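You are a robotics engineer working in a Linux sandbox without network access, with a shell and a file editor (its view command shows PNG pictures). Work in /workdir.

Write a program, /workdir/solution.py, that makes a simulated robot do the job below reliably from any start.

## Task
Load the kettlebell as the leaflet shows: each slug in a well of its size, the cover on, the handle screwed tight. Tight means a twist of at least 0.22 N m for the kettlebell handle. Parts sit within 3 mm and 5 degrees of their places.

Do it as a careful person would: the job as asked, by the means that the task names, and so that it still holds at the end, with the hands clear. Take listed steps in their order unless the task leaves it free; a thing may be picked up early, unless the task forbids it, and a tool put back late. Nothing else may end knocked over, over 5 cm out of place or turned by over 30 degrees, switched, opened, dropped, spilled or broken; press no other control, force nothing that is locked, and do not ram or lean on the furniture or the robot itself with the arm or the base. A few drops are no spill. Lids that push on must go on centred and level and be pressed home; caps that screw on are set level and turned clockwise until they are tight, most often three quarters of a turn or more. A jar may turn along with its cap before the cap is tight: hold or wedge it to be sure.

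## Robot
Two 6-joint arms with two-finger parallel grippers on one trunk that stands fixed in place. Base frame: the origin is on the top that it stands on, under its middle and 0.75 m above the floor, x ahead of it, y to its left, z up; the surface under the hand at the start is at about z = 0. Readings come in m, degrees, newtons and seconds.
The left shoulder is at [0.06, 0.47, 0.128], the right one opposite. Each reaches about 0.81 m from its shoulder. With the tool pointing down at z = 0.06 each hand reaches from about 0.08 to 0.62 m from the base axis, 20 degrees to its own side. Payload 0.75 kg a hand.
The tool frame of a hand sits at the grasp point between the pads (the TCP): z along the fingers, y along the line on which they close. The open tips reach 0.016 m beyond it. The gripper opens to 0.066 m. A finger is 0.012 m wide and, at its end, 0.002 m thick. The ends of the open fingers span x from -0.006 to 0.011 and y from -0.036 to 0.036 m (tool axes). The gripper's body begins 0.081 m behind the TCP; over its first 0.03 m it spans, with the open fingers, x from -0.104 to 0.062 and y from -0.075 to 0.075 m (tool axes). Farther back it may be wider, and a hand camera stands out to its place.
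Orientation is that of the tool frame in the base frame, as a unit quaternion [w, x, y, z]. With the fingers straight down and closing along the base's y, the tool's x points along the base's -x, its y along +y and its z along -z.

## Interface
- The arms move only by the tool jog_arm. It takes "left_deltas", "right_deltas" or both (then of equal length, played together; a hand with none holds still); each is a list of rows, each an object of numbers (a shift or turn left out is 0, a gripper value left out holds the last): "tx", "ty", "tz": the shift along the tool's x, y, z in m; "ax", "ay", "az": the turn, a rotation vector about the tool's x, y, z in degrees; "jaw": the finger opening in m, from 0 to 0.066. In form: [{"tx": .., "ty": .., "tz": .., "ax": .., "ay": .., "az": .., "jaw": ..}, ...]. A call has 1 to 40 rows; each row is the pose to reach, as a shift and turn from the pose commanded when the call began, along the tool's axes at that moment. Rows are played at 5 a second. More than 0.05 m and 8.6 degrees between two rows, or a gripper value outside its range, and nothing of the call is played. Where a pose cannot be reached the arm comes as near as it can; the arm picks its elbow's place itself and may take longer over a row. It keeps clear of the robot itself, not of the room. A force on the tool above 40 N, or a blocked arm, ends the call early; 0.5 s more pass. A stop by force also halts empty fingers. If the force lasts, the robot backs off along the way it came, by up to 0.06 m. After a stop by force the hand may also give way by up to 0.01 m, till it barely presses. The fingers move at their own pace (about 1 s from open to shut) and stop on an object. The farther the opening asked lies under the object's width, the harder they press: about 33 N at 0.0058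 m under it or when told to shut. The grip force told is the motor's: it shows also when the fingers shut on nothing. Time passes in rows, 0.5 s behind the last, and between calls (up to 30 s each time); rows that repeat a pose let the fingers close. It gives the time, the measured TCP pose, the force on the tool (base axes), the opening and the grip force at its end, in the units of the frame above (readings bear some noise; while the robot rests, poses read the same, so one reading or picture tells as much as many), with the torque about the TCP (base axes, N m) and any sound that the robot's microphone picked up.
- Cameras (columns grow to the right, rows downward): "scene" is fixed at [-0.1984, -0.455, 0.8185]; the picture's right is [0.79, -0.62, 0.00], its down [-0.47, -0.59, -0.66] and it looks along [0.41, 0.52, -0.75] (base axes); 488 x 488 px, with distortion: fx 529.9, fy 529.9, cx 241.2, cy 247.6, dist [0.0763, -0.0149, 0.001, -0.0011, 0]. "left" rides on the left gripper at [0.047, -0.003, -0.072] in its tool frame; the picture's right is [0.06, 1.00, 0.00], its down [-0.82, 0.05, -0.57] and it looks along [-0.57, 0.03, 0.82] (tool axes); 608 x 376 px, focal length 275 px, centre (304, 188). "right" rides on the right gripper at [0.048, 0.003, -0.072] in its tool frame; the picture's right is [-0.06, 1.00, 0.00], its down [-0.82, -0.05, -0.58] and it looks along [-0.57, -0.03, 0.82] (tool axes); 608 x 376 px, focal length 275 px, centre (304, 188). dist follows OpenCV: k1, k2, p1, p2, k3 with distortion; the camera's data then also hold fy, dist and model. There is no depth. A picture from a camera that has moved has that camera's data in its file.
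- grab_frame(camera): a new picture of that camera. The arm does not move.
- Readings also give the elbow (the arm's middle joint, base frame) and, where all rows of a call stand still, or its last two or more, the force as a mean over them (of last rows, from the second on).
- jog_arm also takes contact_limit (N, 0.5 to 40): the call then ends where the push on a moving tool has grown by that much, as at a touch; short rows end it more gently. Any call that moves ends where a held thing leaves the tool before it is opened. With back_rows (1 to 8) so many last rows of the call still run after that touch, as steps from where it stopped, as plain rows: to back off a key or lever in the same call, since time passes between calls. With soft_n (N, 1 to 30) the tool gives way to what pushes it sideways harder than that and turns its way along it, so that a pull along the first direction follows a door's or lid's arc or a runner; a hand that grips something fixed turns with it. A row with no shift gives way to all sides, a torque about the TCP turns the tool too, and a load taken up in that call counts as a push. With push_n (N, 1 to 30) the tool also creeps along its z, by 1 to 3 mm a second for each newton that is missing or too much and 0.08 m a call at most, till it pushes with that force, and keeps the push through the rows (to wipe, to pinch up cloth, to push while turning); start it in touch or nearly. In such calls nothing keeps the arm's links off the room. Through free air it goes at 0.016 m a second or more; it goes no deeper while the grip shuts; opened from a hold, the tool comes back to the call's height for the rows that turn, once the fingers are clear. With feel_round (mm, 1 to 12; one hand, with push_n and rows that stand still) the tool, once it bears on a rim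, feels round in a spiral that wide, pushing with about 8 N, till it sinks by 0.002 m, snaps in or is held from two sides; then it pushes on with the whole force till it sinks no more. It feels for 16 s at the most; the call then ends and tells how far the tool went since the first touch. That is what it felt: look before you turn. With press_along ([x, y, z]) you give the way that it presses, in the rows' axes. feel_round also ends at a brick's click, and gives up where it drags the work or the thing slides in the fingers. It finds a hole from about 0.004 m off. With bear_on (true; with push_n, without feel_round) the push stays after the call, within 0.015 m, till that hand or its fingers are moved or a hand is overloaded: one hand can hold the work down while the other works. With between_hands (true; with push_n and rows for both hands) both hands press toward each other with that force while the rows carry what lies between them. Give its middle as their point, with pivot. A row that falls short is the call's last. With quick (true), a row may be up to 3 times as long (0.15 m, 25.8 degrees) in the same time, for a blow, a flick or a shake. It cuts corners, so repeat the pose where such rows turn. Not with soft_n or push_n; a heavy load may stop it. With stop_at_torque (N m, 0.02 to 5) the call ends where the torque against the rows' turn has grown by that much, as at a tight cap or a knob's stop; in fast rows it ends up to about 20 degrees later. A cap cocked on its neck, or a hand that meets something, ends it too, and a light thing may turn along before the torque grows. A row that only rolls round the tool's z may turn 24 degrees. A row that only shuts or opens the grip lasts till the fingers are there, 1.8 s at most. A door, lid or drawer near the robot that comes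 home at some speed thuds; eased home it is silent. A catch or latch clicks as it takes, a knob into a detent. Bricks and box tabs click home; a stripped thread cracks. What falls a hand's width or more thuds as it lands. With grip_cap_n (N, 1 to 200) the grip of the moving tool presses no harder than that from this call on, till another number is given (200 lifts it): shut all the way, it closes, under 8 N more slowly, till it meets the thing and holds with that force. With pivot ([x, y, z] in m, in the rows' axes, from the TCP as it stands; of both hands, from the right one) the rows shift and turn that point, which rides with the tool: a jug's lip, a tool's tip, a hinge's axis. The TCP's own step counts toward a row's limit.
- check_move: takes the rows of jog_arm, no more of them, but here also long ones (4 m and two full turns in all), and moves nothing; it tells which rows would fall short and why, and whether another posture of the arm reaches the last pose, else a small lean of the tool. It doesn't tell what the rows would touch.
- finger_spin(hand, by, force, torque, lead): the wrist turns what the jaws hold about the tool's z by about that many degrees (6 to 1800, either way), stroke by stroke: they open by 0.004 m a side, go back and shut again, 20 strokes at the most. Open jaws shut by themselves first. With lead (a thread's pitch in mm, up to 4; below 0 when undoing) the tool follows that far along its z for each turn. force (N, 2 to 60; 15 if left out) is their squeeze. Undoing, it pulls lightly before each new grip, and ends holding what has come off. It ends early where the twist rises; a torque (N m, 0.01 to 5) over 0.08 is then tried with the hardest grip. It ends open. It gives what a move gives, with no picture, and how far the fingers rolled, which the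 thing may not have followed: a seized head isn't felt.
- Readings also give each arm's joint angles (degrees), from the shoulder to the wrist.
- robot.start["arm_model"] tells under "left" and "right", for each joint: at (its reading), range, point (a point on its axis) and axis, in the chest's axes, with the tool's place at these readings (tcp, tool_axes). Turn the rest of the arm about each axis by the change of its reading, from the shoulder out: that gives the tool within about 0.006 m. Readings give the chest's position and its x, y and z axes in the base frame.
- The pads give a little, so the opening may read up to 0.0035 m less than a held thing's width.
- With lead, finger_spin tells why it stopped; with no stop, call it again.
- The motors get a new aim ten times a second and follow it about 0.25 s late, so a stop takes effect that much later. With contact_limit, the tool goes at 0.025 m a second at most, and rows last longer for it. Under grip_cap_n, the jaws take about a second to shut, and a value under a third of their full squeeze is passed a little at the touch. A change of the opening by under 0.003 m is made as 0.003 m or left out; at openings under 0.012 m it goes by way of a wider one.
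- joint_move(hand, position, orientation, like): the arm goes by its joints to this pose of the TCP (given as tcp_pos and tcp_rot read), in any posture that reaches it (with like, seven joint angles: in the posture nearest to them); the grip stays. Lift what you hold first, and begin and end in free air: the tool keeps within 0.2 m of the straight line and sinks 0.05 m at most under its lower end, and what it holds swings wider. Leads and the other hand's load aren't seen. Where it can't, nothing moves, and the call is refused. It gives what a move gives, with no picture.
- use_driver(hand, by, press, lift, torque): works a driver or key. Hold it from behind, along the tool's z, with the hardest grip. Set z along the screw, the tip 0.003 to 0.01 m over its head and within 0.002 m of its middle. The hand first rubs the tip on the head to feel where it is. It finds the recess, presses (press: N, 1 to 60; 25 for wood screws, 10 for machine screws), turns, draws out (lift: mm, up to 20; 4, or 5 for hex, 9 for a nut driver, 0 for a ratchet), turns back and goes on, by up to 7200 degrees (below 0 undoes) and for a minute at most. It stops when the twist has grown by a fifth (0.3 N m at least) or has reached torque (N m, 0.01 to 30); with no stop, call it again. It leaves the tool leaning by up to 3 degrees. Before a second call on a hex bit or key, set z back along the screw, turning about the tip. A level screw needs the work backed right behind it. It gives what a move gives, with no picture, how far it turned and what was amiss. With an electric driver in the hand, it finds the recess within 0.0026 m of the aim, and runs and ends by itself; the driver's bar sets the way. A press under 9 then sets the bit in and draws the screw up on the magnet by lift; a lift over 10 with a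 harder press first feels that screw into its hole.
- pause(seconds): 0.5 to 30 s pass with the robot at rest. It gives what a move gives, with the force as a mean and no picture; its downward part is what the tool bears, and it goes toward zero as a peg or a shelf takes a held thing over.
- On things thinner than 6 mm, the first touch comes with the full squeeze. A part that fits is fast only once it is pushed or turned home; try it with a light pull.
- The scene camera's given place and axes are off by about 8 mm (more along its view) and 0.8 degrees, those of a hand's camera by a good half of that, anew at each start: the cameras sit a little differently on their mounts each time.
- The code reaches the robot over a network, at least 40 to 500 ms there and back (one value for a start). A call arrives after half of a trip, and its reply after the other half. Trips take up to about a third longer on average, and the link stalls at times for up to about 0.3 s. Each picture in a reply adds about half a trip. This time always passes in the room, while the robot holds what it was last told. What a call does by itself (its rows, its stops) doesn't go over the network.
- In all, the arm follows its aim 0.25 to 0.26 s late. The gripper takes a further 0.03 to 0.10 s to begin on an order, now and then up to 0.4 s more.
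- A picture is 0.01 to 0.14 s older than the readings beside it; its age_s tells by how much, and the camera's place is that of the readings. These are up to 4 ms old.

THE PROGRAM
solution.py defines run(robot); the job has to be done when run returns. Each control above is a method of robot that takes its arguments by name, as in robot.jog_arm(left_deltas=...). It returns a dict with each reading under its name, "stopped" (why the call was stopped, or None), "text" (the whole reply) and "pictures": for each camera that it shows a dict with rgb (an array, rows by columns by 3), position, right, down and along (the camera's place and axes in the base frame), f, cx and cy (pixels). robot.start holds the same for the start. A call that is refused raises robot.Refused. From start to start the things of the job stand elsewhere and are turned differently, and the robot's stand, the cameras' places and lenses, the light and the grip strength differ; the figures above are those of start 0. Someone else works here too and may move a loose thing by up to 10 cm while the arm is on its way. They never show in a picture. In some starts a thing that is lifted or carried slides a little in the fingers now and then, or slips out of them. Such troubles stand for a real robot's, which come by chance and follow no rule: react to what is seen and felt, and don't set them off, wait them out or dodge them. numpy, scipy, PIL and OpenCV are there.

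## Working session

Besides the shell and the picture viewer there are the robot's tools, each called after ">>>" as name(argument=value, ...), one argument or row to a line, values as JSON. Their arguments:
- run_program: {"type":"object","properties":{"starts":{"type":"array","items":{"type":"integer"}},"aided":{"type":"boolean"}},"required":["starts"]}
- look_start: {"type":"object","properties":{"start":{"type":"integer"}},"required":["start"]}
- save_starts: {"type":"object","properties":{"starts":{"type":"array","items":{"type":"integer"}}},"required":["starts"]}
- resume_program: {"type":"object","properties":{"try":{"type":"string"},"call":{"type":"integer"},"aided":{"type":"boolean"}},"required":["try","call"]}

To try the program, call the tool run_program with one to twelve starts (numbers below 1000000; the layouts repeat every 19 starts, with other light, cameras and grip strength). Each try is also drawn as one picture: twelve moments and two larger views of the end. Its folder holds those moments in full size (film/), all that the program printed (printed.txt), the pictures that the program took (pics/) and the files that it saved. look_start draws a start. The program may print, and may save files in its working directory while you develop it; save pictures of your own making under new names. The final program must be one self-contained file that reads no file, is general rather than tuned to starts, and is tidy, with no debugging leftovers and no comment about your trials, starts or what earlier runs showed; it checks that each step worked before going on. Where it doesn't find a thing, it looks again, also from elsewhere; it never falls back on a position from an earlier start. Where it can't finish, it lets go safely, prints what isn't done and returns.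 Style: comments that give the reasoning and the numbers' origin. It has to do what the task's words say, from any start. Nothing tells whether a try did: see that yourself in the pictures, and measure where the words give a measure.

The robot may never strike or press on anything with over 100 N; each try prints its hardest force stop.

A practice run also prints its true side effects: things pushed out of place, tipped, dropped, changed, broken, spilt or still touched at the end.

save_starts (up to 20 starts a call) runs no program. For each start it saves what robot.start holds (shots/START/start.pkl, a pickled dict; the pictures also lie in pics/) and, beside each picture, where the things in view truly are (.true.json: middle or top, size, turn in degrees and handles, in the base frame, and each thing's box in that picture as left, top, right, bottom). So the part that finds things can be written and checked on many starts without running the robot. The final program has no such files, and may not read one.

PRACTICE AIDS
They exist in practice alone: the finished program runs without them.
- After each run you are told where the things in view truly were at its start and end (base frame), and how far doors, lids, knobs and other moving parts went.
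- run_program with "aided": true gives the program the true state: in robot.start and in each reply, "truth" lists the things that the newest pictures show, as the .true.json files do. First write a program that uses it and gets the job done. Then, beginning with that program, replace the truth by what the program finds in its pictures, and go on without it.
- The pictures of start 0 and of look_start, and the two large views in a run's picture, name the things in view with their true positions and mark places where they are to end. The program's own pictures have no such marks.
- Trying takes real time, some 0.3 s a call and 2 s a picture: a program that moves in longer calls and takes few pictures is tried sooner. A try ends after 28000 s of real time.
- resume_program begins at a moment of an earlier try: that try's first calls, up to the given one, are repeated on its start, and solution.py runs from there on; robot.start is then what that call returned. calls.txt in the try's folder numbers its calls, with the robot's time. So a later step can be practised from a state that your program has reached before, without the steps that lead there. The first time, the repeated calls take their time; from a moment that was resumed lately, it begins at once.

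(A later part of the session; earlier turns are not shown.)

```bash
cd /workdir && cat src/55_parts.py src/60_arm.py
```

```text
# ---------------------------------------------------------------- finding the loose parts

UNSEEN, DARK, TEAL, GREY, WOOD, BRASS, RED = COLOURS = range(7)


def board_colour(board, views):
    """The board is neutral grey, so its colour tells a camera's cast and brightness."""
    x, y = combinations(*np.linspace(-0.9 * Board.HALF, 0.9 * Board.HALF, 20).T)
    pixels = [view.project(board.pose @ np.c_[x, y, 0 * x])[0] for view in views]
    colours = np.vstack([v.rgb[v.cells(p[v.shows(p)])] for v, p in zip(views, pixels)])
    # What stands on the board may hide half of it, but is either coloured or dark.
    pale = colours[colours.min(1) > 0.65 * colours.max(1)]
    return np.median(pale[pale[:, 1] >= np.percentile(pale[:, 1], 30)], axis=0)


def colour_map(view):
    """Each pixel's class. Warmth is about -0.5 on teal, 0 on grey, 0.27 on wood, 0.8 on brass."""
    red, green, blue = np.moveaxis(view.rgb / view.arm.grey, -1, 0)
    warmth = (red - blue) / (red + blue + 0.1)
    # Closing bridges the pale streak of a highlight.
    brass = cv2.morphologyEx(np.uint8(warmth > 0.47), cv2.MORPH_CLOSE, np.ones((7, 7))) > 0
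    reddish = (warmth > 0.2) & (green - blue < 0.25 * (red - blue))
    return np.select([view.hidden, warmth < -0.2, reddish, brass & (red > 0.25), red < 0.5, warmth < 0.16],
                     [UNSEEN, TEAL, RED, BRASS, DARK, GREY], WOOD)


def edge_maps(view, count=8):
    """For each direction, where an edge that faces that way lies within two pixels."""
    dx, dy = (cv2.Sobel(view.rgb, -1, *order, scale=1 / 8) for order in ((1, 0), (0, 1)))
    slopes = np.array([norm(dx * np.cos(angle) + dy * np.sin(angle)) for angle in circle(count) / 2], np.float32)
    strong = np.clip(slopes / Edges.FAINTEST - 1, 0, 2) / 2 * (slopes > 0.93 * slopes.max(0))
    return np.array([cv2.dilate(layer, np.ones((5, 5), np.uint8)) for layer in strong], np.float16)


def in_batches(function, items):
    """One number for each of the items, computed a batch at a time to spare memory."""
    return np.concatenate([[]] + [function(items[first:first + 10000]) for first in range(0, len(items), 10000)])


class Finder:
    """Proposes poses from the colours that many views show at each place, and tests them on the edges."""

    CELL = 4 * MM
    ENOUGH = 0.42  # share of an outline that must lie on edges

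    def __init__(self, views, board, solids, thorough=False):
        self.views, self.board, self.solids = views, board, list(solids)
        self.thorough = thorough  # tests more poses, also those in which only a fall leaves a thing
        self.whole = None
        self.low = np.r_[AREA[0], 0]
        axes = (np.arange(low, high, self.CELL) for low, high in zip(self.low, np.r_[AREA[1], 0.17]))
        self.places = np.stack(np.meshgrid(*axes, indexing="ij"), -1)
        self.votes = np.zeros(self.places.shape[:3] + (len(COLOURS),), np.float32)
        self.colours = [colour_map(view) for view in views]
        for (view, colours), (places, votes) in itertools.product(zip(views, self.colours), zip(self.places, self.votes)):
            pixels, depth = view.project(places)
            shown = np.nonzero(view.shows(pixels))
            votes[(*shown, colours[view.cells(pixels[shown])])] += self.weight(depth[shown])
        self.edges = [edge_maps(view) for view in views]

    @staticmethod
    def weight(depth):
        return np.minimum(0.3 / depth, 1) ** 2

    def share(self, colour, hiding=()):
        """For each cell, the colour's share of the views in which nothing hides the cell."""
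        return self.votes[..., colour] / (sum(self.votes[..., c] for c in COLOURS if c not in hiding) + 0.2)

    def lookup(self, volume, poses, points):
        """The volume's mean at these points of a thing, for each of its poses."""
        def means(poses):
            cells = (poses[:, None] @ points - self.low) / self.CELL
            return map_coordinates(volume, np.moveaxis(cells, -1, 0), order=1, mode="nearest").mean(-1)

        return in_batches(means, poses)

    def open_places(self, mask, stride=1):
        places = self.places[::stride, ::stride, ::stride][mask[::stride, ::stride, ::stride]]
        return places[self.gap(places) > 4 * MM]

    def supported(self, places):
        """Indices of the places that are near the table, or in a thorough search near the body."""
        return np.flatnonzero((places[:, 2] < 0.05) | self.thorough & (self.whole.distance(places, exact=1) < 0.04))

    def gap(self, points):
        return in_batches(lambda some: np.min([solid.distance(some, exact=0.02) for solid in self.solids], axis=0), points)

    def tested(self, thing, poses, score, count, apart):
        """Fitted copies of the thing, each with its merit, from the best poses that differ."""
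        results, scores = [], in_batches(score, poses)
        log("   cands", thing.name, len(poses)) if STATE['quiet'] else 0  # dev
        marks = poses[:, None] @ scaled([-0.4, 0.4], thing.reach * Z)
        nudges = np.random.default_rng(0).normal(size=(200, 6)) * np.linspace(0, 1, 200)[:, None] ** 0.5
        for _ in range(count * (3 if self.thorough else 1)):
            if not len(scores) or scores.max() < 0.25:
                break
            trial = thing.at(poses[scores.argmax()])
            scores = np.where(norm(marks - marks[scores.argmax()]).max(-1) < apart, 0, scores)
            # The grid is coarse; climbing the score first gets the edge fit near enough.
            for size in (1, 0.7, 0.5, 0.3):
                steps = size * nudges * thing.play(6, 3)
                trial.pose = trial.pose.stepped(steps[np.argsort(-score(trial.pose.stepped(steps)))[:8]].mean(0))
            views = nearest_views(self.views, trial.pose.p, 8)
            results.append((merit(fit({trial: trial.play(8, 4)}, views, trial.spans, solids=self.solids)), trial))
        return results

    def take(self, results, wanted):
        """The best results that don't overlap anything; from now on they count as solids."""
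        taken = []
        for share, thing in sorted(results, key=lambda result: -result[0]):
            if len(taken) < wanted and share > self.ENOUGH and self.gap(thing.pose @ thing.balls[:, :3]).min() > 3 * MM:
                thing.merit = share  # dev
                taken.append(thing)
                self.solids.append(thing)
        return taken

    def body(self, whole):
        """The pose of the body with all that is on it: nothing else is teal so high up."""
        teal = self.share(TEAL, [DARK])
        poses = Pose(p=self.places[:, :, 0].reshape(-1, 3) + Body.HEIGHT * Z)
        inner, outer = (np.vstack([(r + grown) * heading(circle(12)) + z * Z for r, z in Body.PROFILE[[4, 6]]])
                        for grown in (-6 * MM, 6 * MM))
        scores = self.lookup(teal, poses, inner) - self.lookup(teal, poses, outer)
        if scores.max() < 0.2:
            raise Trouble("the kettlebell's body was not found")
        place = poses.p[scores.argmax()]
        views, flat = nearest_views(self.views, place, 8), slack([0, 0, 6], [5, 5, 0])
        _, rough = best_fit(whole, level(place, circle(30)), flat, views[:4], (7, 4, 2, 2))
        share, whole.pose = best_fit(whole, rough @ level(0 * Z, circle(5)), flat, views, (7, 4, 2, 2))
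        log("found body", scores.max(), share)  # dev
        self.whole = whole
        self.solids.append(whole)
        return whole.pose

    def seated(self, kind, seats):
        """A part of this kind at one of these seats on the body, if there is one."""
        play = kind.play(np.array([1, 1, 6]), np.array([0.3, 0.3, 4]))
        results = []
        for place in self.whole.pose @ seats:
            guesses = level(place + kind.PROUD / 2 * Z, circle(1 if kind.round else 12) / 2)
            share, pose = best_fit(kind, guesses, play, nearest_views(self.views, place, 8), kind.spans, self.solids)
            results.append((share * (pose.p[2] > place[2] - 3 * MM), kind.at(pose)))
        share, part = max(results, key=lambda result: result[0])
        log("seated?", kind.name, share)  # dev
        part.merit = share  # dev
        return [part] if share > self.ENOUGH else []

    def leaflet(self):
        """It stands beyond the board, where the wood ends."""
        x, y, yaw = combinations(np.arange(0.13, 0.3, 0.004), np.arange(-0.12, 0.121, 0.01), np.arange(-16, 17, 2) * DEG)
        poses = self.board.pose @ level(np.c_[x, y, 0 * x - BOARD_TOP], yaw)

        def border(inset):
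            foot = scaled(np.linspace(-0.19, 0.19, 20), Y) + inset * (unit(Leaflet.TOP) if inset > 0 else X)
            rising = scaled(np.linspace(0.03, 0.3, 6), Leaflet.TOP)
            return np.vstack([foot] + [rising + side * (Leaflet.HALF_WIDTH - inset) * Y for side in (1, -1)])

        wood = self.share(WOOD)
        scores = self.lookup(wood, poses, border(-7 * MM)) - self.lookup(wood, poses, border(7 * MM))
        leaflet = Leaflet(poses[scores.argmax()])
        fit({leaflet: slack([0, 0, 2], [4, 8, 0])}, self.views, (5, 3), solids=self.solids)
        self.solids.append(leaflet)
        return leaflet

    def cloth(self):
        """Whatever red thing lies about, as balls to keep off."""
        places = self.open_places(self.share(RED) > 0.75, 4)
        return [Balls(places, np.full(len(places), 2 * self.CELL))] if len(places) else []

    def cover(self, wanted):
        teal = self.share(TEAL, [DARK])
        middles = self.open_places(minimum_filter(teal, (11, 11, 1)) > 0.6, 2)
        tilts = np.array([10, 22, 34, 46] if self.thorough else [10]) * DEG
        leans = turn(np.vstack([0 * Z, *scaled(tilts, heading(circle(12)))]))
        place, lean = combinations(self.supported(middles), range(len(leans)))
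        poses = Pose(leans[lean], middles[place]).backed(18 * MM)
        rings = [np.vstack([r * MM * heading(circle(12)) + z * MM * Z for r, z in sizes])
                 for sizes in (((58, 4), (54, 24)), ((70, 6), (58, 38)))]

        def score(poses):
            return self.lookup(teal, poses, rings[0]) - self.lookup(teal, poses, rings[1])

        return self.take(self.tested(Cover(), poses, score, 6 * wanted, 6 * MM), wanted)

    def handle(self, wanted):
        dark = self.share(DARK, [TEAL])
        hubs = self.open_places(minimum_filter(dark, 3) > 0.6, 2)
        tilts = (np.arange(0, 151, 10) if self.thorough else np.array([0, 74, 82, 90, 98, 106])) * DEG
        place, yaw, tilt = combinations(self.supported(hubs), circle(36), tilts)
        poses = (level(hubs[place], yaw) @ Pose(turn(scaled(tilt, X)))).backed(Handle.HUB_TOP / 2)
        hole = np.array([[x, 0, z] for x in (-0.03, 0, 0.03) for z in (0.055, 0.075)])
        cored = gaussian_filter(dark, 1.5)  # greatest along the tube's middle

        def score(poses):
            return self.lookup(cored, poses, Handle.LOOP) - 0.5 * self.lookup(dark, poses, hole)

        return self.take(self.tested(Handle(), poses, score, 12 * wanted, 15 * MM), wanted)

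    def slugs(self, metal, wanted):
        """They may stand, lie, or lean on something."""
        slug, results = Slug(metal), []
        if metal == "brass":
            colour = self.share(BRASS, [DARK, TEAL])
        else:  # on the table, steel mirrors the wood
            colour = self.share(GREY, [DARK, TEAL]) + 0.5 * self.share(WOOD, [DARK, TEAL])
        inside = np.vstack([0.7 * slug.radius * heading(circle(4)) + z * Z for z in (-0.03, 0, 0.03)])

        def score(poses):
            return self.edge_scores(slug, poses) * np.sqrt(self.lookup(colour, poses, inside))

        for tilt, count in ((0, 20), (90, 16), (78, 4), (63, 3), (48, 3), (33, 3)) if wanted else ():
            results += self.tested(slug, self.resting(slug, tilt * DEG, colour), score, count, 12 * MM)
        return self.take(results, wanted)

    def ground(self, points):
        on_body = self.thorough & (norm((points - self.whole.pose.p)[:, :2]) < Body.LIP)
        return np.where(on_body, Body.HEIGHT, self.board.ground(points))

    def resting(self, slug, tilt, colour):
        """Poses of this tilt, on the table, the board or the body, at which the colour is right."""
        height = slug.HALF * np.cos(tilt) + slug.radius * np.sin(tilt)
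        least = 0.56 if tilt else 0.45  # standing, steel may mirror nothing but wood
        places = self.places[:, :, 0].reshape(-1, 3) + height * Z
        over_body = places[self.ground(places) > BOARD_TOP]
        places = np.vstack([places, places + BOARD_TOP * Z, over_body + Body.HEIGHT * Z])
        places = places[self.lookup(colour, Pose(p=places), scaled([0, slug.HALF * np.cos(tilt)], Z)) > least]
        places = places[self.gap(places) > slug.radius - 4 * MM]
        place, yaw = combinations(np.arange(len(places)), circle(30)[:1 if tilt == 0 else 15 if tilt > 85 * DEG else 30])
        poses = level(places[place], yaw) @ Pose(turn(tilt * Y))
        # It rests on its middle when lying or standing, else on its lower end.
        foot = poses.p - poses.axis * slug.HALF * (tilt < 85 * DEG)
        poses = poses[np.abs(poses.p[:, 2] - height - self.ground(foot)) < 1 * MM]
        return poses[self.lookup(colour, poses, scaled([-0.028, -0.014, 0.014, 0.028], Z)) > least]

    def edge_scores(self, slug, poses):
        """For many poses at once, how much of a slug's silhouette has an edge of the right direction."""
        total, weights = np.zeros(len(poses)), np.full(len(poses), 0.5)
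        for view, colours, edges in zip(self.views, self.colours, self.edges):
            pixels, depth = view.project(poses.p)
            shown = np.flatnonzero(view.shows(pixels) & (colours[view.cells(pixels)] > TEAL))
            middle, axis = poses.p[shown], poses.axis[shown]
            sight = unit(middle - view.camera.p)
            side = unit(np.cross(axis, sight))
            ahead = np.cross(side, axis) * np.sign((axis * sight).sum(1))[:, None]
            cap = np.cross(side, sight)
            marks = [(along * axis + way * slug.radius * side, side) for along in (-0.024, 0, 0.024) for way in (1, -1)]
            marks += 2 * [(way * (slug.HALF * axis - slug.radius * ahead), cap) for way in (1, -1)]
            for offset, normal in marks:
                across = normal @ view.camera.R[:, :2]
                layer = np.round(np.arctan2(across[:, 1], across[:, 0]) / np.pi * len(edges)).astype(int) % len(edges)
                hit = edges[(layer, *view.cells(view.project(middle + offset)[0]))]
                total[shown] += self.weight(depth[shown]) * hit / len(marks)
            weights[shown] += self.weight(depth[shown])
        return total / weights


def nearest_views(views, point, count):
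    shown = [view for view in views if view.shows(view.project(point)[0])]
    return sorted(shown, key=lambda view: norm(view.camera.p - point))[:count]


# ---------------------------------------------------------------- moving an arm

class Arm:
    """One arm: its readings, the room that it takes, and its moves.

    `q` are the angles as read. Plans are made for the true tool pose, in the
    angles of a faultless arm (`angles`), and turned into readings when played.
    """

    WIDE = 66 * MM
    PARKED = np.array([5, -10, 85, 0, 100, 0]) * DEG  # ahead of its own shoulder, beside the work
    ROW = np.array([5.5 * DEG, 25 * MM])  # a row's turn and shift; the rest of the limit is for `lead`
    FRICTION = np.array([0.1, 0.8, 0.4, 0.2, 0.2, 0.2]) * DEG  # about how far a moving joint trails
    MARGIN = 25 * MM  # kept from everything in long moves, where the soft arm strays by 15 mm
    # Balls (x, y, z, radius) that cover the +y finger, y counted from its pad, and the
    # rest of the hand: rail, camera, the bracket opposite it, and the wrist.
    FINGER = np.array([[0, 1, 13, 3], [5, 1, 13, 3], [-2, 3, 4, 5], [6, 3, 4, 5], [-4, 7, -8, 7],
                       [7, 7, -8, 7], [-7, 11, -22, 10], [8, 11, -22, 10], [-11, 20, -45, 18],
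                       [11, 20, -45, 18]]) * MM
    HAND = np.array([[x, y, -77, 26] for x in (-18, 18) for y in (-45, -15, 15, 45)]
                    + [[50, 0, -80, 23], [-83, 0, -118, 38], [-45, 0, -130, 34],
                       [0, 0, -120, 45], [0, 0, -160, 48], [0, 0, -200, 55]]) * MM

    def __init__(self, robot, side):
        self.robot, self.side = robot, side
        self.links = Linkage(robot.start["arm_model"][side], np.array(robot.start["chest position"]))
        self.note(robot.start)
        self.given_mount = self.mount = self.read.inverse() @ camera_pose(robot.start["pictures"][side])
        self.lead = np.zeros(6)  # how far the command is ahead of each joint
        self.load = self.grip = None  # what it holds, and that thing's pose in the tool frame
        self.source = None  # the tool pose at which it took the load

    def note(self, reply):
        def reading(name):
            return np.array(reply[f"{self.side}_{name}"], float)

        self.reply = reply
        self.read = Pose(Rotation.from_quat(np.roll(reading("tcp_rot"), -1)).as_matrix(), reading("tcp_pos"))
        self.q = self.links.angles(self.read)
        self.opening = float(reading("opening"))
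        self.force, self.torque = reading("ft_force"), reading("wrist_torque")

    @property
    def tool(self):
        return self.links.true_pose(self.q)

    @property
    def angles(self):
        return self.links.angles(self.tool)

    def picture(self):
        view = View(self, self.robot.grab_frame(camera=self.side)["pictures"][self.side], self.opening)
        view.mask_fingers()
        return view

    # ---- room

    def balls(self, angles, opening, load=None, grip=None):
        """Middles (..., n, 3) and radii (n) of the balls that cover hand, forearm and load."""
        finger = self.FINGER + [0, opening / 2, 0, 0]
        riding = np.vstack([finger, finger * [1, -1, 1, 1], self.HAND])
        if load:
            riding = np.vstack([riding, np.c_[grip @ load.balls[:, :3], load.balls[:, 3]]])
        R, elbow, wrist, tcp = self.links.frames(angles)
        middles = [riding[:, :3] @ np.swapaxes(R, -1, -2) + tcp[..., None, :], np.linspace(wrist, elbow, 6, axis=-2)]
        return np.concatenate(middles, -2), np.r_[riding[:, 3], np.full(6, 55 * MM)]

    def as_obstacle(self):
        return Balls(*self.balls(self.angles, self.opening, self.load, self.grip))

    def gaps(self, angles, obstacles, opening, load=None, grip=None, bulk=0.0):
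        """The gap to each obstacle (last axis) at these angles; `bulk` pads all but the fingers."""
        middles, radii = self.balls(angles, opening, load, grip)
        radii[2 * len(self.FINGER):] += bulk
        return np.stack([(thing.distance(middles, exact=0.09) - radii).min(-1) for thing in obstacles], -1)

    def route(self, goal, obstacles):
        """Angles along a free way to the goal's: the direct one, bowed up and inward as needed; or None."""
        links, start = self.links, self.angles
        time = np.linspace(0, 1, 61)
        share = (1 - np.cos(np.pi * np.clip(1.2 * time - 0.1, 0, 1))) / 2
        bow = np.sin(np.pi / 2 * np.minimum(1, 4 * np.minimum(time, 1 - time)))[:, None]
        direct = start + scaled(share, goal - start)
        poses = links.forward(direct)
        # A load is kept from swinging out, since its weight would turn it between the pads.
        up = Pose(poses.R) @ (scaled(1 - share, poses.R[0, 2]) + scaled(share, poses.R[-1, 2]))
        steady = Pose(swing(up, Z) @ poses.R, poses.p)
        rise, pull = (a[:, None, None] for a in combinations([0, 0.03, 0.06, 0.1, 0.15], [0, 0.04, 0.1, 0.2]))
        bows = bow * (rise * Z + pull * unit((links.shoulder - poses.p) * [1, 1, 0]))
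        # Ways on which the wrist's joints just run across never meet its singular pose.
        plain = links.angles(poses.shifted(bows))
        plain[..., 3:] = direct[:, 3:]
        ways = np.clip(np.concatenate([links.angles(steady.shifted(bows)), plain]),
                       np.minimum.reduce([links.LOW, start, goal]), np.maximum.reduce([links.HIGH, start, goal]))
        gaps = self.gaps(ways, [*obstacles, Level(LOOSE_TOP - self.MARGIN)], self.opening, self.load, self.grip)
        # Near its ends a way may be as tight as they are.
        tcp = links.forward(ways).p
        wanted = np.minimum(self.MARGIN, np.minimum(*(gaps[:, [end]] + 0.3 * norm(tcp - tcp[:, [end]])[..., None]
                                                      for end in (0, -1))))
        steps = np.abs(np.diff(ways, axis=1))
        cost = steps.sum((1, 2)) + 200 * np.maximum(wanted - gaps, 0).max(1).sum(-1)
        cost[len(plain):] += 2 if self.load else 0
        blocked = (gaps < np.minimum(wanted - 3 * MM, 8 * MM))[..., :-1].any((1, 2))
        cost[blocked | (steps.max((1, 2)) > 20 * DEG)] = np.inf
        return ways[cost.argmin()] if np.isfinite(cost.min()) else None

    # ---- moves

    def play(self, readings, jaw=None, **options):
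        """Drive through these readings, a row each; returns why the robot stopped early, or None."""
        origin, last = self.links.forward(self.q + self.lead), self.q
        for first in range(0, len(readings), 40):
            commands = []
            for q in readings[first:first + 40]:
                # A joint that reverses first has to be led through its friction, else the
                # joints set off at different times and the tool swerves.
                self.lead = np.clip(self.lead + 2 * (q - last), -self.FRICTION, self.FRICTION)
                commands.append(q + self.lead)
                last = q
            poses = self.links.forward(np.array(commands))
            steps = origin.step_to(poses) / [DEG, DEG, DEG, 1, 1, 1]
            rows = [dict(zip(("ax", "ay", "az", "tx", "ty", "tz"), step)) for step in steps.tolist()]
            if jaw is not None:
                rows[0]["jaw"] = float(min(jaw, self.WIDE))
            far = np.abs(last - self.q) > 4 * DEG
            self.note(self.robot.jog_arm(**{f"{self.side}_deltas": rows}, **options))
            origin = poses[-1]
            if self.reply["stopped"]:
                self.lead = np.zeros(6)
                break
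            # What a short move leaves over is held by friction; after a long one it is sag.
            self.lead = np.where(far, self.lead, np.clip(commands[-1] - self.q, -self.FRICTION, self.FRICTION))
        if self.load:
            self.load.pose = self.tool @ self.grip
        return self.reply["stopped"]

    def follow(self, poses, pace, **options):
        """Take the tool along a dense line of true poses that begins where it is."""
        steps = poses[:-1].step_to(poses[1:])
        length = np.r_[0, np.cumsum((norm(steps.reshape(-1, 2, 3)) / self.ROW).max(-1) / pace + 1e-6)]
        marks = np.linspace(0, length[-1], int(length[-1]) + 2)[1:]
        readings = self.links.angles_for(poses)
        if np.abs(np.diff(readings, axis=0)).max() > 45 * DEG:
            raise Trouble(f"the {self.side} wrist would have to flip")
        stop = self.play(np.column_stack([np.interp(marks, length, joint) for joint in readings.T]), **options)
        if self.load and not self.holds():
            raise Trouble(f"the {self.load.name} slipped out of the fingers")
        if stop:
            raise Trouble(f"the {self.side} arm was stopped: {stop}")

    def line(self, goal, pace, **options):
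        self.follow(self.tool.stepped(np.linspace(0, self.tool.step_to(goal), 12)), pace, **options)

    def stay(self, rows=1, **options):
        return self.play(np.tile(self.q, (rows, 1)), **options)

    def roll(self, angle, step=23 * DEG, **options):
        """Turn the last joint alone, clockwise as seen from the wrist."""
        angles = np.linspace(0, angle, int(abs(angle) / step) + 2)[1:]
        return self.play(self.q + scaled(angles * self.links.sense, np.eye(6)[5]), **options)

    def travel(self, goal, obstacles):
        way = self.route(goal, obstacles)
        if way is None:
            raise Trouble(f"the {self.side} arm has no free way")
        self.follow(self.links.forward(way), 0.7 if self.load else 1.0)

    def open(self, opening=WIDE):
        if abs(self.opening - opening) > 3 * MM:
            self.stay(jaw=opening)

    def creep(self, goal, way, across, tries=7):
        """Close in on the goal along `way`, until the TCP is there and this near to that line.

        Reversing the shoulder through its friction may overshoot by 10 mm. So the
        first step, which may do that, stays as far short, and no step backs up.
        """
        short, owed = 10 * MM, 0.0
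        for _ in range(tries):
            miss = goal.p - self.tool.p
            ahead = miss @ way
            log("   creep", miss / MM, norm(goal.step_to(self.tool)[:3]) / DEG, self.force, owed / MM)  # dev
            if ahead < 1.5 * MM and norm(miss - ahead * way) < across:
                break
            aim = goal.shifted(-min(max(ahead / 4, short), ahead) * way)
            self.line(aim, 0.3)
            # Each millimetre that the arm stays behind adds about a newton to its push.
            short, owed = 0.0, owed + (aim.p - self.tool.p) @ way
            if owed > 20 * MM:
                raise Trouble(f"something is in the way of the {self.side} hand")

    def holds(self):
        """Whether the load is still between the fingers; their pads give by up to 3.5 mm."""
        return self.load is not None and abs(self.opening - self.load.width) < 7 * MM

    def holding_at(self, goal):
        """The tool pose that gives the load this place and this side up, by the least turn."""
        axes = self.load.pose.R
        return Pose(swing(axes @ goal.R[2], Z) @ axes, goal.p) @ self.grip.inverse()
```

```bash
cd /workdir && cat src/70_bench.py
```

```text
# ---------------------------------------------------------------- looking, picking and putting

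Transfer = collections.namedtuple("Transfer", "cost part arm alike grip opening goal")


class Bench:
    """Both arms and what is known to be on the table."""

    PARTS = [Slug("steel")] * 3 + [Slug("brass")] * 2 + [Cover(), Handle()]  # in the leaflet's order
    # Joint angles from which a hand's camera covers its half and the middle. They keep
    # 45 mm off anything that may stand there, and vary the wrist enough to calibrate it.
    SURVEY = np.array([[15, -20, 105, 0, 90, -90], [45, 0, 85, 0, 105, -150], [85, 25, 55, -35, 90, -95],
                       [25, -5, 100, 15, 90, -75], [15, -35, 120, 40, 110, 0], [55, -30, 130, 40, 55, 25],
                       [75, -5, 100, 15, 50, 85], [45, 15, 70, 30, 75, 150]]) * DEG
    BACK = 65 * MM  # an empty hand comes and goes this far along its fingers
    LIFT = 50 * MM
    PLAY = 14 * MM  # how far the fingers open to let go
    AGREED = 0.3  # the merit of a thing in its place is 0.4 to 0.9, that of clutter 0.1 to 0.2

    def __init__(self, robot):
        self.arms = [Arm(robot, side) for side in ("left", "right")]
        self.troubles = (Trouble, robot.Refused)
        # Until the table has been seen, keep out of wherever parts or the leaflet could be.
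        self.fixtures = [Level(HANDLE_TOP), Trunk(Pose()), Leaflet(Pose(p=0.36 * X), half_width=0.5)]
        self.body = self.board = None
        self.loose = []
        self.fitted = {}  # part -> its pose on the body
        self.chance = np.random.default_rng(0)

    def solids(self, *without):
        things = [*self.fixtures, *self.loose, *self.fitted] + ([self.body] if self.body else [])
        return [thing for thing in things if thing not in without]

    def missing(self):
        return self.PARTS[len(self.fitted):]

    def unfound(self):
        return collections.Counter(p.name for p in self.missing()) - collections.Counter(p.name for p in self.loose)

    def seats(self, part):
        """The free places on the body where the part belongs."""
        if isinstance(part, Slug):
            return np.array([well + (part.HALF - Body.DEPTH) * Z for well, radius in self.body.open_wells()
                             if 0 < radius - part.radius < 1.5 * MM])
        return scaled([Body.SHOULDER + Cover.TOP * isinstance(part, Handle)], Z)

    def nearest_seat(self, part, place):
        return min(self.seats(part), key=lambda seat: norm(self.body.pose @ seat - place))

    def is_home(self, part, proud):
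        """Whether the part is within 3 mm and 5 degrees of a seat, or of a place up to `proud` over it."""
        offset = self.body.pose.local(part.pose.p) - self.nearest_seat(part, part.pose.p)
        return norm(offset - np.clip(offset[2], 0, proud) * Z) < 3 * MM and part.pose.tilt < 5 * DEG

    def accept(self, part):
        """From now on the part belongs to the body."""
        seat = self.nearest_seat(part, part.pose.p)
        self.loose.remove(part)
        self.body.filled.append(seat)
        self.fitted[part] = Pose(frame(Z, part.pose.R[:, 0] @ self.body.pose.R), seat + part.PROUD / 2 * Z)
        self.place_body(self.body.pose)

    def other(self, arm):
        return self.arms[arm is self.arms[0]]

    def travel(self, arm, angles):
        arm.travel(angles, self.solids(arm.load) + [self.other(arm).as_obstacle()])

    def park(self, *arms):
        for arm in sorted(arms or self.arms, key=lambda arm: arm.q[0]):
            if np.abs(arm.angles - Arm.PARKED).max() > 5 * DEG:
                self.travel(arm, Arm.PARKED)

    # ---- looking

    def survey(self, stray):
        """Look over the whole table; find the body and the parts that are still missing on it."""
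        views, first = self.overview(stray), self.body is None
        if first:
            self.calibrate(views)
        self.find(views)
        if first:
            # The parts fill in where a picture shows little of the body and the board.
            fit({part: part.play(2, 3) for part in self.loose}, views, (8, 5, 3, 2, 2),
                fixed=[self.body, self.board], wobble=slack(0.1, 0.3), calibrate=True)
        if self.unfound():
            # What wasn't found could be anywhere, so the hands stay above its height.
            self.fixtures.append(Level(HANDLE_TOP if self.unfound()["handle"] else LOOSE_TOP))
            self.find(views + self.closer_looks(), thorough=True)

    def calibrate(self, views):
        own = {arm: [view for view in views if view.arm is arm] for arm in self.arms}
        for arm in self.arms:
            arm.links.error = 0 * Linkage.SPREAD
            find_mount(arm, own[arm])
        self.body, self.board = calibrate(views)
        for arm in self.arms:
            arm.grey = board_colour(self.board, own[arm])

    def overview(self, stray):
        """Pictures from the survey's poses, with the joints off them by about `stray` where there is room."""
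        views = []
        for arm in self.arms:
            self.park(self.other(arm))
            arm.open()
            for angles in self.SURVEY:
                choices = angles + self.chance.normal(size=(8, 6)) * np.linspace(stray, 0, 8)[:, None]
                free = (arm.gaps(choices, self.solids(), Arm.WIDE).min(-1) > Arm.MARGIN) & (arm.links.room(choices) > 0)
                if free.any():
                    self.travel(arm, choices[free.argmax()])
                    views.append(arm.picture())
        return views

    def closer_looks(self):
        """Pictures of each patch of the table, from other sides each time."""
        views = []
        for arm in self.arms:
            self.park(self.other(arm))
            for x, y in ((0.12, 0.3), (0.14, 0.08), (0.4, 0.08), (0.4, 0.3)):
                place = np.array([x, np.copysign(y, arm.links.shoulder[1]), 0.03])
                with contextlib.suppress(Trouble):
                    views += self.look_round(arm, place + 0.05 * heading(self.chance.uniform(0, 2 * np.pi)), 50 * DEG)
        return views

    def find(self, views, thorough=False):
        fixtures = [Level(0), Trunk(Pose()), self.board]
        finder = Finder(views, self.board, fixtures, thorough)
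        # The handle may have been turned or knocked off, so it is always sought anew.
        self.fitted = {part: place for part, place in self.fitted.items() if not isinstance(part, Handle)}
        self.place_body(finder.body(Assembly(self.body, self.fitted)))
        fit({}, views, (5, 3, 2), fixed=[finder.whole, self.board], wobble=slack(0.15, 0.5))
        self.fixtures = [*fixtures, finder.leaflet(), *finder.cloth()]
        # A part that slipped out over its seat may well have dropped into it.
        self.loose = finder.seated(self.missing()[0], self.seats(self.missing()[0]))
        finder.solids += self.loose
        if self.loose and self.is_home(self.loose[0], self.loose[0].PROUD):
            self.accept(self.loose[0])
        wanted = self.unfound()
        self.loose += (finder.cover(wanted["cover"]) + finder.handle(wanted["handle"])
                       + finder.slugs("brass", wanted["brass slug"]) + finder.slugs("steel", wanted["steel slug"]))
        log("SURVEY", self.body.pose.p, [(t.name[:3], t.pose.p, round(t.pose.tilt / DEG), t.merit) for t in self.loose])  # dev

    def look(self, arm, points, elevation, earlier=()):
        """A picture of the points from about this elevation, and from another side than the earlier ones."""
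        obstacles = self.solids() + [self.other(arm).as_obstacle()]
        middle = points.mean(0)
        azimuth, pitch, distance, roll, row = combinations(
            circle(24), elevation + np.array([0, 10, 20, 35]) * DEG, [0.2, 0.24, 0.29], circle(12), [-0.3, 0.05, 0.35])
        sight = -(np.cos(pitch)[:, None] * heading(azimuth) + scaled(np.sin(pitch), Z))
        # The open fingers leave the picture's middle column free.
        gaze = unit(scaled(row, Y) + Z) @ arm.mount.R.T
        eyes = middle - distance[:, None] * sight
        poses = Pose(frame(sight, Z + 0.01 * X) @ turn(scaled(roll, Z)), eyes) @ Pose(frame(gaze, Y), arm.mount.p).inverse()
        angles = arm.links.angles(poses)
        cost = 3 * (pitch - elevation) + 6 * distance + 0.1 * np.abs(angles - arm.angles).sum(1)
        for view in earlier:
            cost += 2 * (heading(azimuth) @ unit((view.camera.p - middle) * [1, 1, 0])) ** 2
        usable = np.flatnonzero(arm.links.room(angles) > 3 * DEG)
        usable = usable[np.argsort(cost[usable])[:1500]]
        usable = usable[arm.gaps(angles[usable], obstacles, Arm.WIDE).min(-1) > Arm.MARGIN + 5 * MM][:60]
        cost = cost[usable] + [4 * (1 - in_sight(eyes[i], points, obstacles).mean()) for i in usable]
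        for i in usable[np.argsort(cost)][::5]:
            if arm.route(angles[i], obstacles) is not None:
                log("look", arm.side, "az", azimuth[i] / DEG, "el", pitch[i] / DEG, distance[i], row[i], angles[i] / DEG)  # dev
                self.travel(arm, angles[i])
                return arm.picture()
        raise Trouble(f"the {arm.side} camera can't get a view")

    def look_round(self, arm, middle, elevation=20 * DEG):
        """Two pictures of a place from sides at right angles, by default low enough to show a gap there."""
        points = middle + 0.07 * heading(circle(8))
        first = self.look(arm, points, elevation)
        return [first, self.look(arm, points, elevation, [first])]

    def screens(self, views, *without):
        """All that can hide something in these views, the other arm included."""
        arms = [arm for arm in self.arms if all(view.arm is not arm for view in views)]
        return self.solids(*without) + [Balls(*arm.balls(arm.angles, arm.opening)) for arm in arms]

    def refit(self, part, views, turns, shifts, spans=(14, 10, 6, 4, 3, 2)):
        """Fit one part to new pictures; returns whether it is there."""
        guesses = [part.pose, *part.pose.shifted(4 * MM * heading(circle(6)))]
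        solids = self.screens(views, part)
        share, pose = best_fit(part, guesses, part.play(turns, shifts), views, spans, solids, enough=0.5)
        log("refit", part.name, share, pose.p / MM, pose.tilt / DEG, "moved", (pose.p - part.pose.p) / MM, norm(part.pose.step_to(pose)[:3]) / DEG)  # dev
        show(views, [part.at(pose)], solids)  # dev
        if share < self.AGREED:
            return False
        part.pose = pose
        return True

    def refit_on_body(self, part, views, turns, shifts, spans=(10, 8, 6, 4, 3, 2, 2)):
        """Fit a part by where it appears beside the body, which cancels the errors of the camera's arm."""
        seen, whole = part.at(part.pose), Assembly(self.body, self.fitted)
        whole.parts.pop(part, None)
        solids = self.screens(views, part, *whole.parts)
        found = fit({seen: seen.play(turns, shifts)}, views, spans, fixed=[whole], solids=solids, wobble=slack(0.7, 3))
        log("on body", part.name, merit(found, seen), merit(found, whole), (seen.pose.p - self.body.pose.p) / MM, seen.pose.tilt / DEG, "moved", (seen.pose.p - part.pose.p) / MM, norm(part.pose.step_to(seen.pose)[:3]) / DEG)  # dev
        show(views, [seen, whole], solids)  # dev
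        if min(merit(found, seen), merit(found, whole)) < self.AGREED:
            return False
        part.pose = seen.pose
        return True

    def follow_body(self, views, turns=2, spans=(8, 6, 4, 2, 2)):
        """Fit the body, with all that is on it, to new pictures; returns whether it is there."""
        whole = Assembly(self.body, self.fitted)
        solids = self.screens(views, *whole.parts)
        found = fit({whole: slack([0, 0, turns], [2, 2, 0])}, views, spans, fixed=[self.board], solids=solids,
                    wobble=slack(0.3, 1.5))
        log("body", merit(found, whole), self.body.pose.step_to(whole.pose)[2] / DEG, (whole.pose.p - self.body.pose.p)[:2] / MM, [v.wobble / U for v in views[:2]])  # dev
        show(views, [whole], solids)  # dev
        if merit(found, whole) < self.AGREED:
            return False
        self.place_body(whole.pose)
        return True

    def place_body(self, pose):
        self.body.pose = pose
        for part, place in self.fitted.items():
            part.pose = pose @ place

    # ---- planning

    def plan(self, part, grips, costs, places, place_costs, rest, hover, twist=0.0):
        """The cheapest Transfer of the part to one of the places, in the pose `rest` but turned at will."""
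        obstacles = self.solids(part)
        cheapest = np.argsort(place_costs)[:60]
        goals, place_costs = level(places[cheapest, None], circle(24)) @ rest, place_costs[cheapest]
        fouls = (part.shape(grips[:, None] @ Arm.HAND[:, :3]) - Arm.HAND[:, 3]).min(-1) < 6 * MM
        grips, costs = grips[~fouls], costs[~fouls]
        best, least = None, np.inf
        for arm, alike in itertools.product(self.arms, part.alike()):
            openings = np.minimum(part.width + np.array([30, 18, 9]) * MM, Arm.WIDE)
            picks = part.pose @ alike @ grips
            by_opening = [self.awkwardness(arm, picks, self.LIFT, opening, obstacles) + 0.3 * k ** 2
                          for k, opening in enumerate(openings)]
            pick_costs = costs + np.min(by_opening, axis=0)
            for g in np.argsort(pick_costs):
                if pick_costs[g] + place_costs.min(initial=np.inf) >= least - 0.1:
                    break
                puts = goals @ grips[g]
                way = np.abs(arm.links.angles(puts) - arm.links.angles(picks[g])).sum(-1)
                total = pick_costs[g] + place_costs[:, None] + 0.1 * way
                hopeful = total < least
                total[hopeful] += self.awkwardness(arm, puts[hopeful], hover, part.width + self.PLAY, obstacles, twist)
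                if total.min() < least:
                    least = total.min()
                    opening = openings[np.argmin(by_opening, axis=0)[g]]
                    goal = goals[np.unravel_index(total.argmin(), total.shape)]
                    best = Transfer(least, part, arm, alike, grips[g], opening, goal)
        return best

    def awkwardness(self, arm, tools, rise, opening, obstacles, twist=0.0):
        """A cost for each tool pose, from how near it, its approach and its lift come to limits and things."""
        turned = Pose(turn(-twist * Z) @ tools.R, tools.p)
        stations = [tools, turned.backed(0.02), turned.backed(self.BACK), tools.shifted(rise / 2 * Z), tools.shifted(rise * Z)]
        angles = np.stack([arm.links.angles(station) for station in stations], -2)
        room = arm.links.room(angles).min(-1)
        usable = (room > 0) & (np.ptp(angles, axis=-2).max(-1) < 60 * DEG + twist)
        cost = np.full(room.shape, np.inf)
        if usable.any():
            gaps = arm.gaps(angles[usable], obstacles, opening, bulk=6 * MM).min(-2)
            tight = (np.maximum(1 - gaps / (8 * MM), 0) ** 2).sum(-1)
            cost[usable] = np.where(gaps.min(-1) > 0, 1.5 * tight + np.maximum(1 - room[usable] / (15 * DEG), 0) ** 2, np.inf)
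        return cost

    def free_spots(self, part, rest):
        """Places at which the part can be left in this pose, and a cost for how crowded or far each is."""
        x, y = combinations(np.arange(-0.2, 0.11, 0.025), np.arange(-0.35, 0.36, 0.025))
        places = self.board.pose @ np.c_[x, y, 0 * x]
        places[:, 2] = self.board.ground(places)
        middles, radii = rest @ part.balls[:, :3], part.balls[:, 3]
        extents = norm(middles[:, :2]) + radii
        others = [thing for thing in self.solids(part, self.board) if not isinstance(thing, Level)]
        room = np.min([thing.distance(places + 0.03 * Z, exact=0.2) for thing in others], axis=0) - extents.max()
        # Its underside has to be clear of the board's edge and peg; a large part may overhang a little.
        footprint = min(extents[middles[:, 2] - radii < 5 * MM].max() + 12 * MM, 64 * MM)
        flat = np.minimum(np.abs(self.board.inset(places)), norm(places - self.board.pose @ Board.PEG) - 0.01) > footprint
        costs = 20 * np.maximum(0.08 - room, 0) + 2 * norm(places - part.pose.p) + (places[:, 2] == 0)
        usable = flat & (room > 0.025) & (places[:, 0] > 0.08)
        return places[usable], costs[usable]

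    # ---- picking and putting

    def pick(self, transfer):
        arm, part = transfer.arm, transfer.part
        part.pose = part.pose @ transfer.alike
        log("PICK", part.name, part.pose.p / MM, "tilt", part.pose.tilt / DEG, "cost", transfer.cost, arm.side, "lean", 180 - (part.pose @ transfer.grip).tilt / DEG, 180 - (transfer.goal @ transfer.grip).tilt / DEG, "open", transfer.opening / MM, "to", transfer.goal.p / MM, transfer.goal.tilt / DEG)  # dev
        self.park(self.other(arm))
        self.travel(arm, arm.links.angles((part.pose @ transfer.grip).backed(self.BACK)))
        # It may have been moved while the arm was on its way.
        if not self.refit(part, [arm.picture()], 1, 1, (6, 4, 3, 2)):
            raise Trouble(f"the {part.name} is not where it was")
        target = part.pose @ transfer.grip
        arm.open(transfer.opening)
        arm.creep(target, target.axis, 1.5 * MM)
        arm.stay(jaw=0)
        log("shut", arm.opening / MM, arm.reply[arm.side + "_gripper_force"], target.step_to(arm.tool) / U)  # dev
        # The fingers draw the part into their middle.
        arm.load, arm.source = part, arm.tool.stepped(arm.tool.step_to(target) * [1, 0, 1, 0, 1, 0])
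        arm.grip = arm.source.inverse() @ part.pose
        if not arm.holds():
            raise Trouble(f"the fingers missed the {part.name}")
        arm.line(target.shifted(self.LIFT * Z), 0.25)
        log("lifted", arm.opening / MM, arm.force)  # dev

    def watcher(self, arm):
        """The arm whose camera shows this one's load: cover and handle are too large for its own."""
        return arm if isinstance(arm.load, Slug) else self.other(arm)

    def measure(self, arm, over_body=False):
        """See how the load really lies in the hand, and the body under it."""
        part, own = arm.load, self.watcher(arm) is arm
        views = [arm.picture()] if own else self.look_round(self.other(arm), part.pose.p)
        if over_body and not own:
            self.refit_on_body(part, views, 4, 3)
        self.search_grip(arm, views)
        if over_body and not (self.follow_body(views) if own else self.refit_on_body(part, views, 4, 3, (4, 3, 2, 2))):
            raise Trouble(f"the {part.name} is not over the body")
        truth(part.name, "body")  # dev
        arm.grip = arm.tool.inverse() @ part.pose

    def search_grip(self, arm, views):
        """Fit the load from many guesses, since it may have slid or swung between the pads."""
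        part, pinch = arm.load, arm.tool.backed(-8 * MM)
        solids = self.screens(views, part)
        best = part.pose
        for size, count, spans in ((1.3, 60, (10, 6, 4, 2, 2)), (0.25, 12, (3, 2, 2))):
            steps = self.chance.normal(size=(count, 6)) * scaled(np.linspace(0, size, count), slack([3, 12, 3], [5, 1, 5]))
            most, best = best_fit(part, pinch.stepped(steps) @ pinch.inverse() @ best, part.play(4, 3), views, spans, solids)
        log("grip", part.name, most, best.p / MM, best.tilt / DEG, "moved", (best.p - part.pose.p) / MM, norm(np.cross(best.axis, part.pose.axis)) / DEG)  # dev
        show(views, [part.at(best)], solids)  # dev
        if most < self.AGREED:
            raise Trouble(f"the {part.name} is not in the hand as expected")
        part.pose = best

    def put_down(self, arm, tool):
        """Lower the load to where it rests with the tool at this pose, and let go."""
        arm.creep(tool.shifted(4 * MM * Z), -Z, 3 * MM)
        arm.line(tool.shifted(-5 * MM * Z), 0.15)
        log("put", (arm.tool.p - tool.p) / MM, arm.load.pose.tilt / DEG, arm.force)  # dev
        self.release(arm)

    def release(self, arm):
        arm.stay(2, jaw=arm.opening + self.PLAY)
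        arm.load = None
        arm.line(arm.tool.backed(self.BACK), 0.3)
        arm.open()

    def move(self, transfer):
        """Take a part to another spot on the table."""
        arm, part, goal = transfer.arm, transfer.part, transfer.goal
        self.pick(transfer)
        self.travel(arm, arm.links.angles((goal @ transfer.grip).shifted(self.LIFT * Z)))
        # Only what is to stand has to be set down exactly.
        watcher = arm
        if goal.tilt < 30 * DEG:
            watcher = self.watcher(arm)
            self.measure(arm)
        tool = arm.holding_at(goal)
        self.put_down(arm, tool)
        part.pose = Pose((tool @ arm.grip).R, np.r_[part.pose.p[:2], goal.p[2]])
        if not self.refit(part, [watcher.picture()], 1 + 3 * np.abs(goal.R[2]), 3.5 - 3 * np.abs(goal.R[2])):
            raise Trouble(f"the {part.name} did not stay as it was put")
        truth(part.name)  # dev

    def clear_hands(self):
        """After a trouble: put down what is held, and draw the fingers away from everything."""
        for arm in self.arms:
            for way_down in (self.put_back, self.put_below):
                if arm.holds():
                    with contextlib.suppress(*self.troubles):
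                        way_down(arm)
            with contextlib.suppress(*self.troubles):
                if arm.holds() or arm.gaps(arm.angles, self.solids(), Arm.WIDE).min() < 12 * MM:
                    self.release(arm)
            arm.load = None

    def put_back(self, arm):
        part = arm.load
        if self.body.distance(part.pose.p[None], exact=1)[0] < 0.04 and part.pose.p[2] > Body.HEIGHT - 0.03:
            arm.line(arm.tool.shifted(part.CLEAR * Z), 0.2)
        self.park(self.other(arm))
        self.travel(arm, arm.links.angles(arm.source.shifted(self.LIFT * Z)))
        self.put_down(arm, arm.source)

    @staticmethod
    def put_below(arm):
        """The last resort: lower the load until it touches whatever is under it."""
        arm.line(arm.tool.shifted(-arm.load.pose.p[2] * Z), 0.15, contact_limit=10)
```

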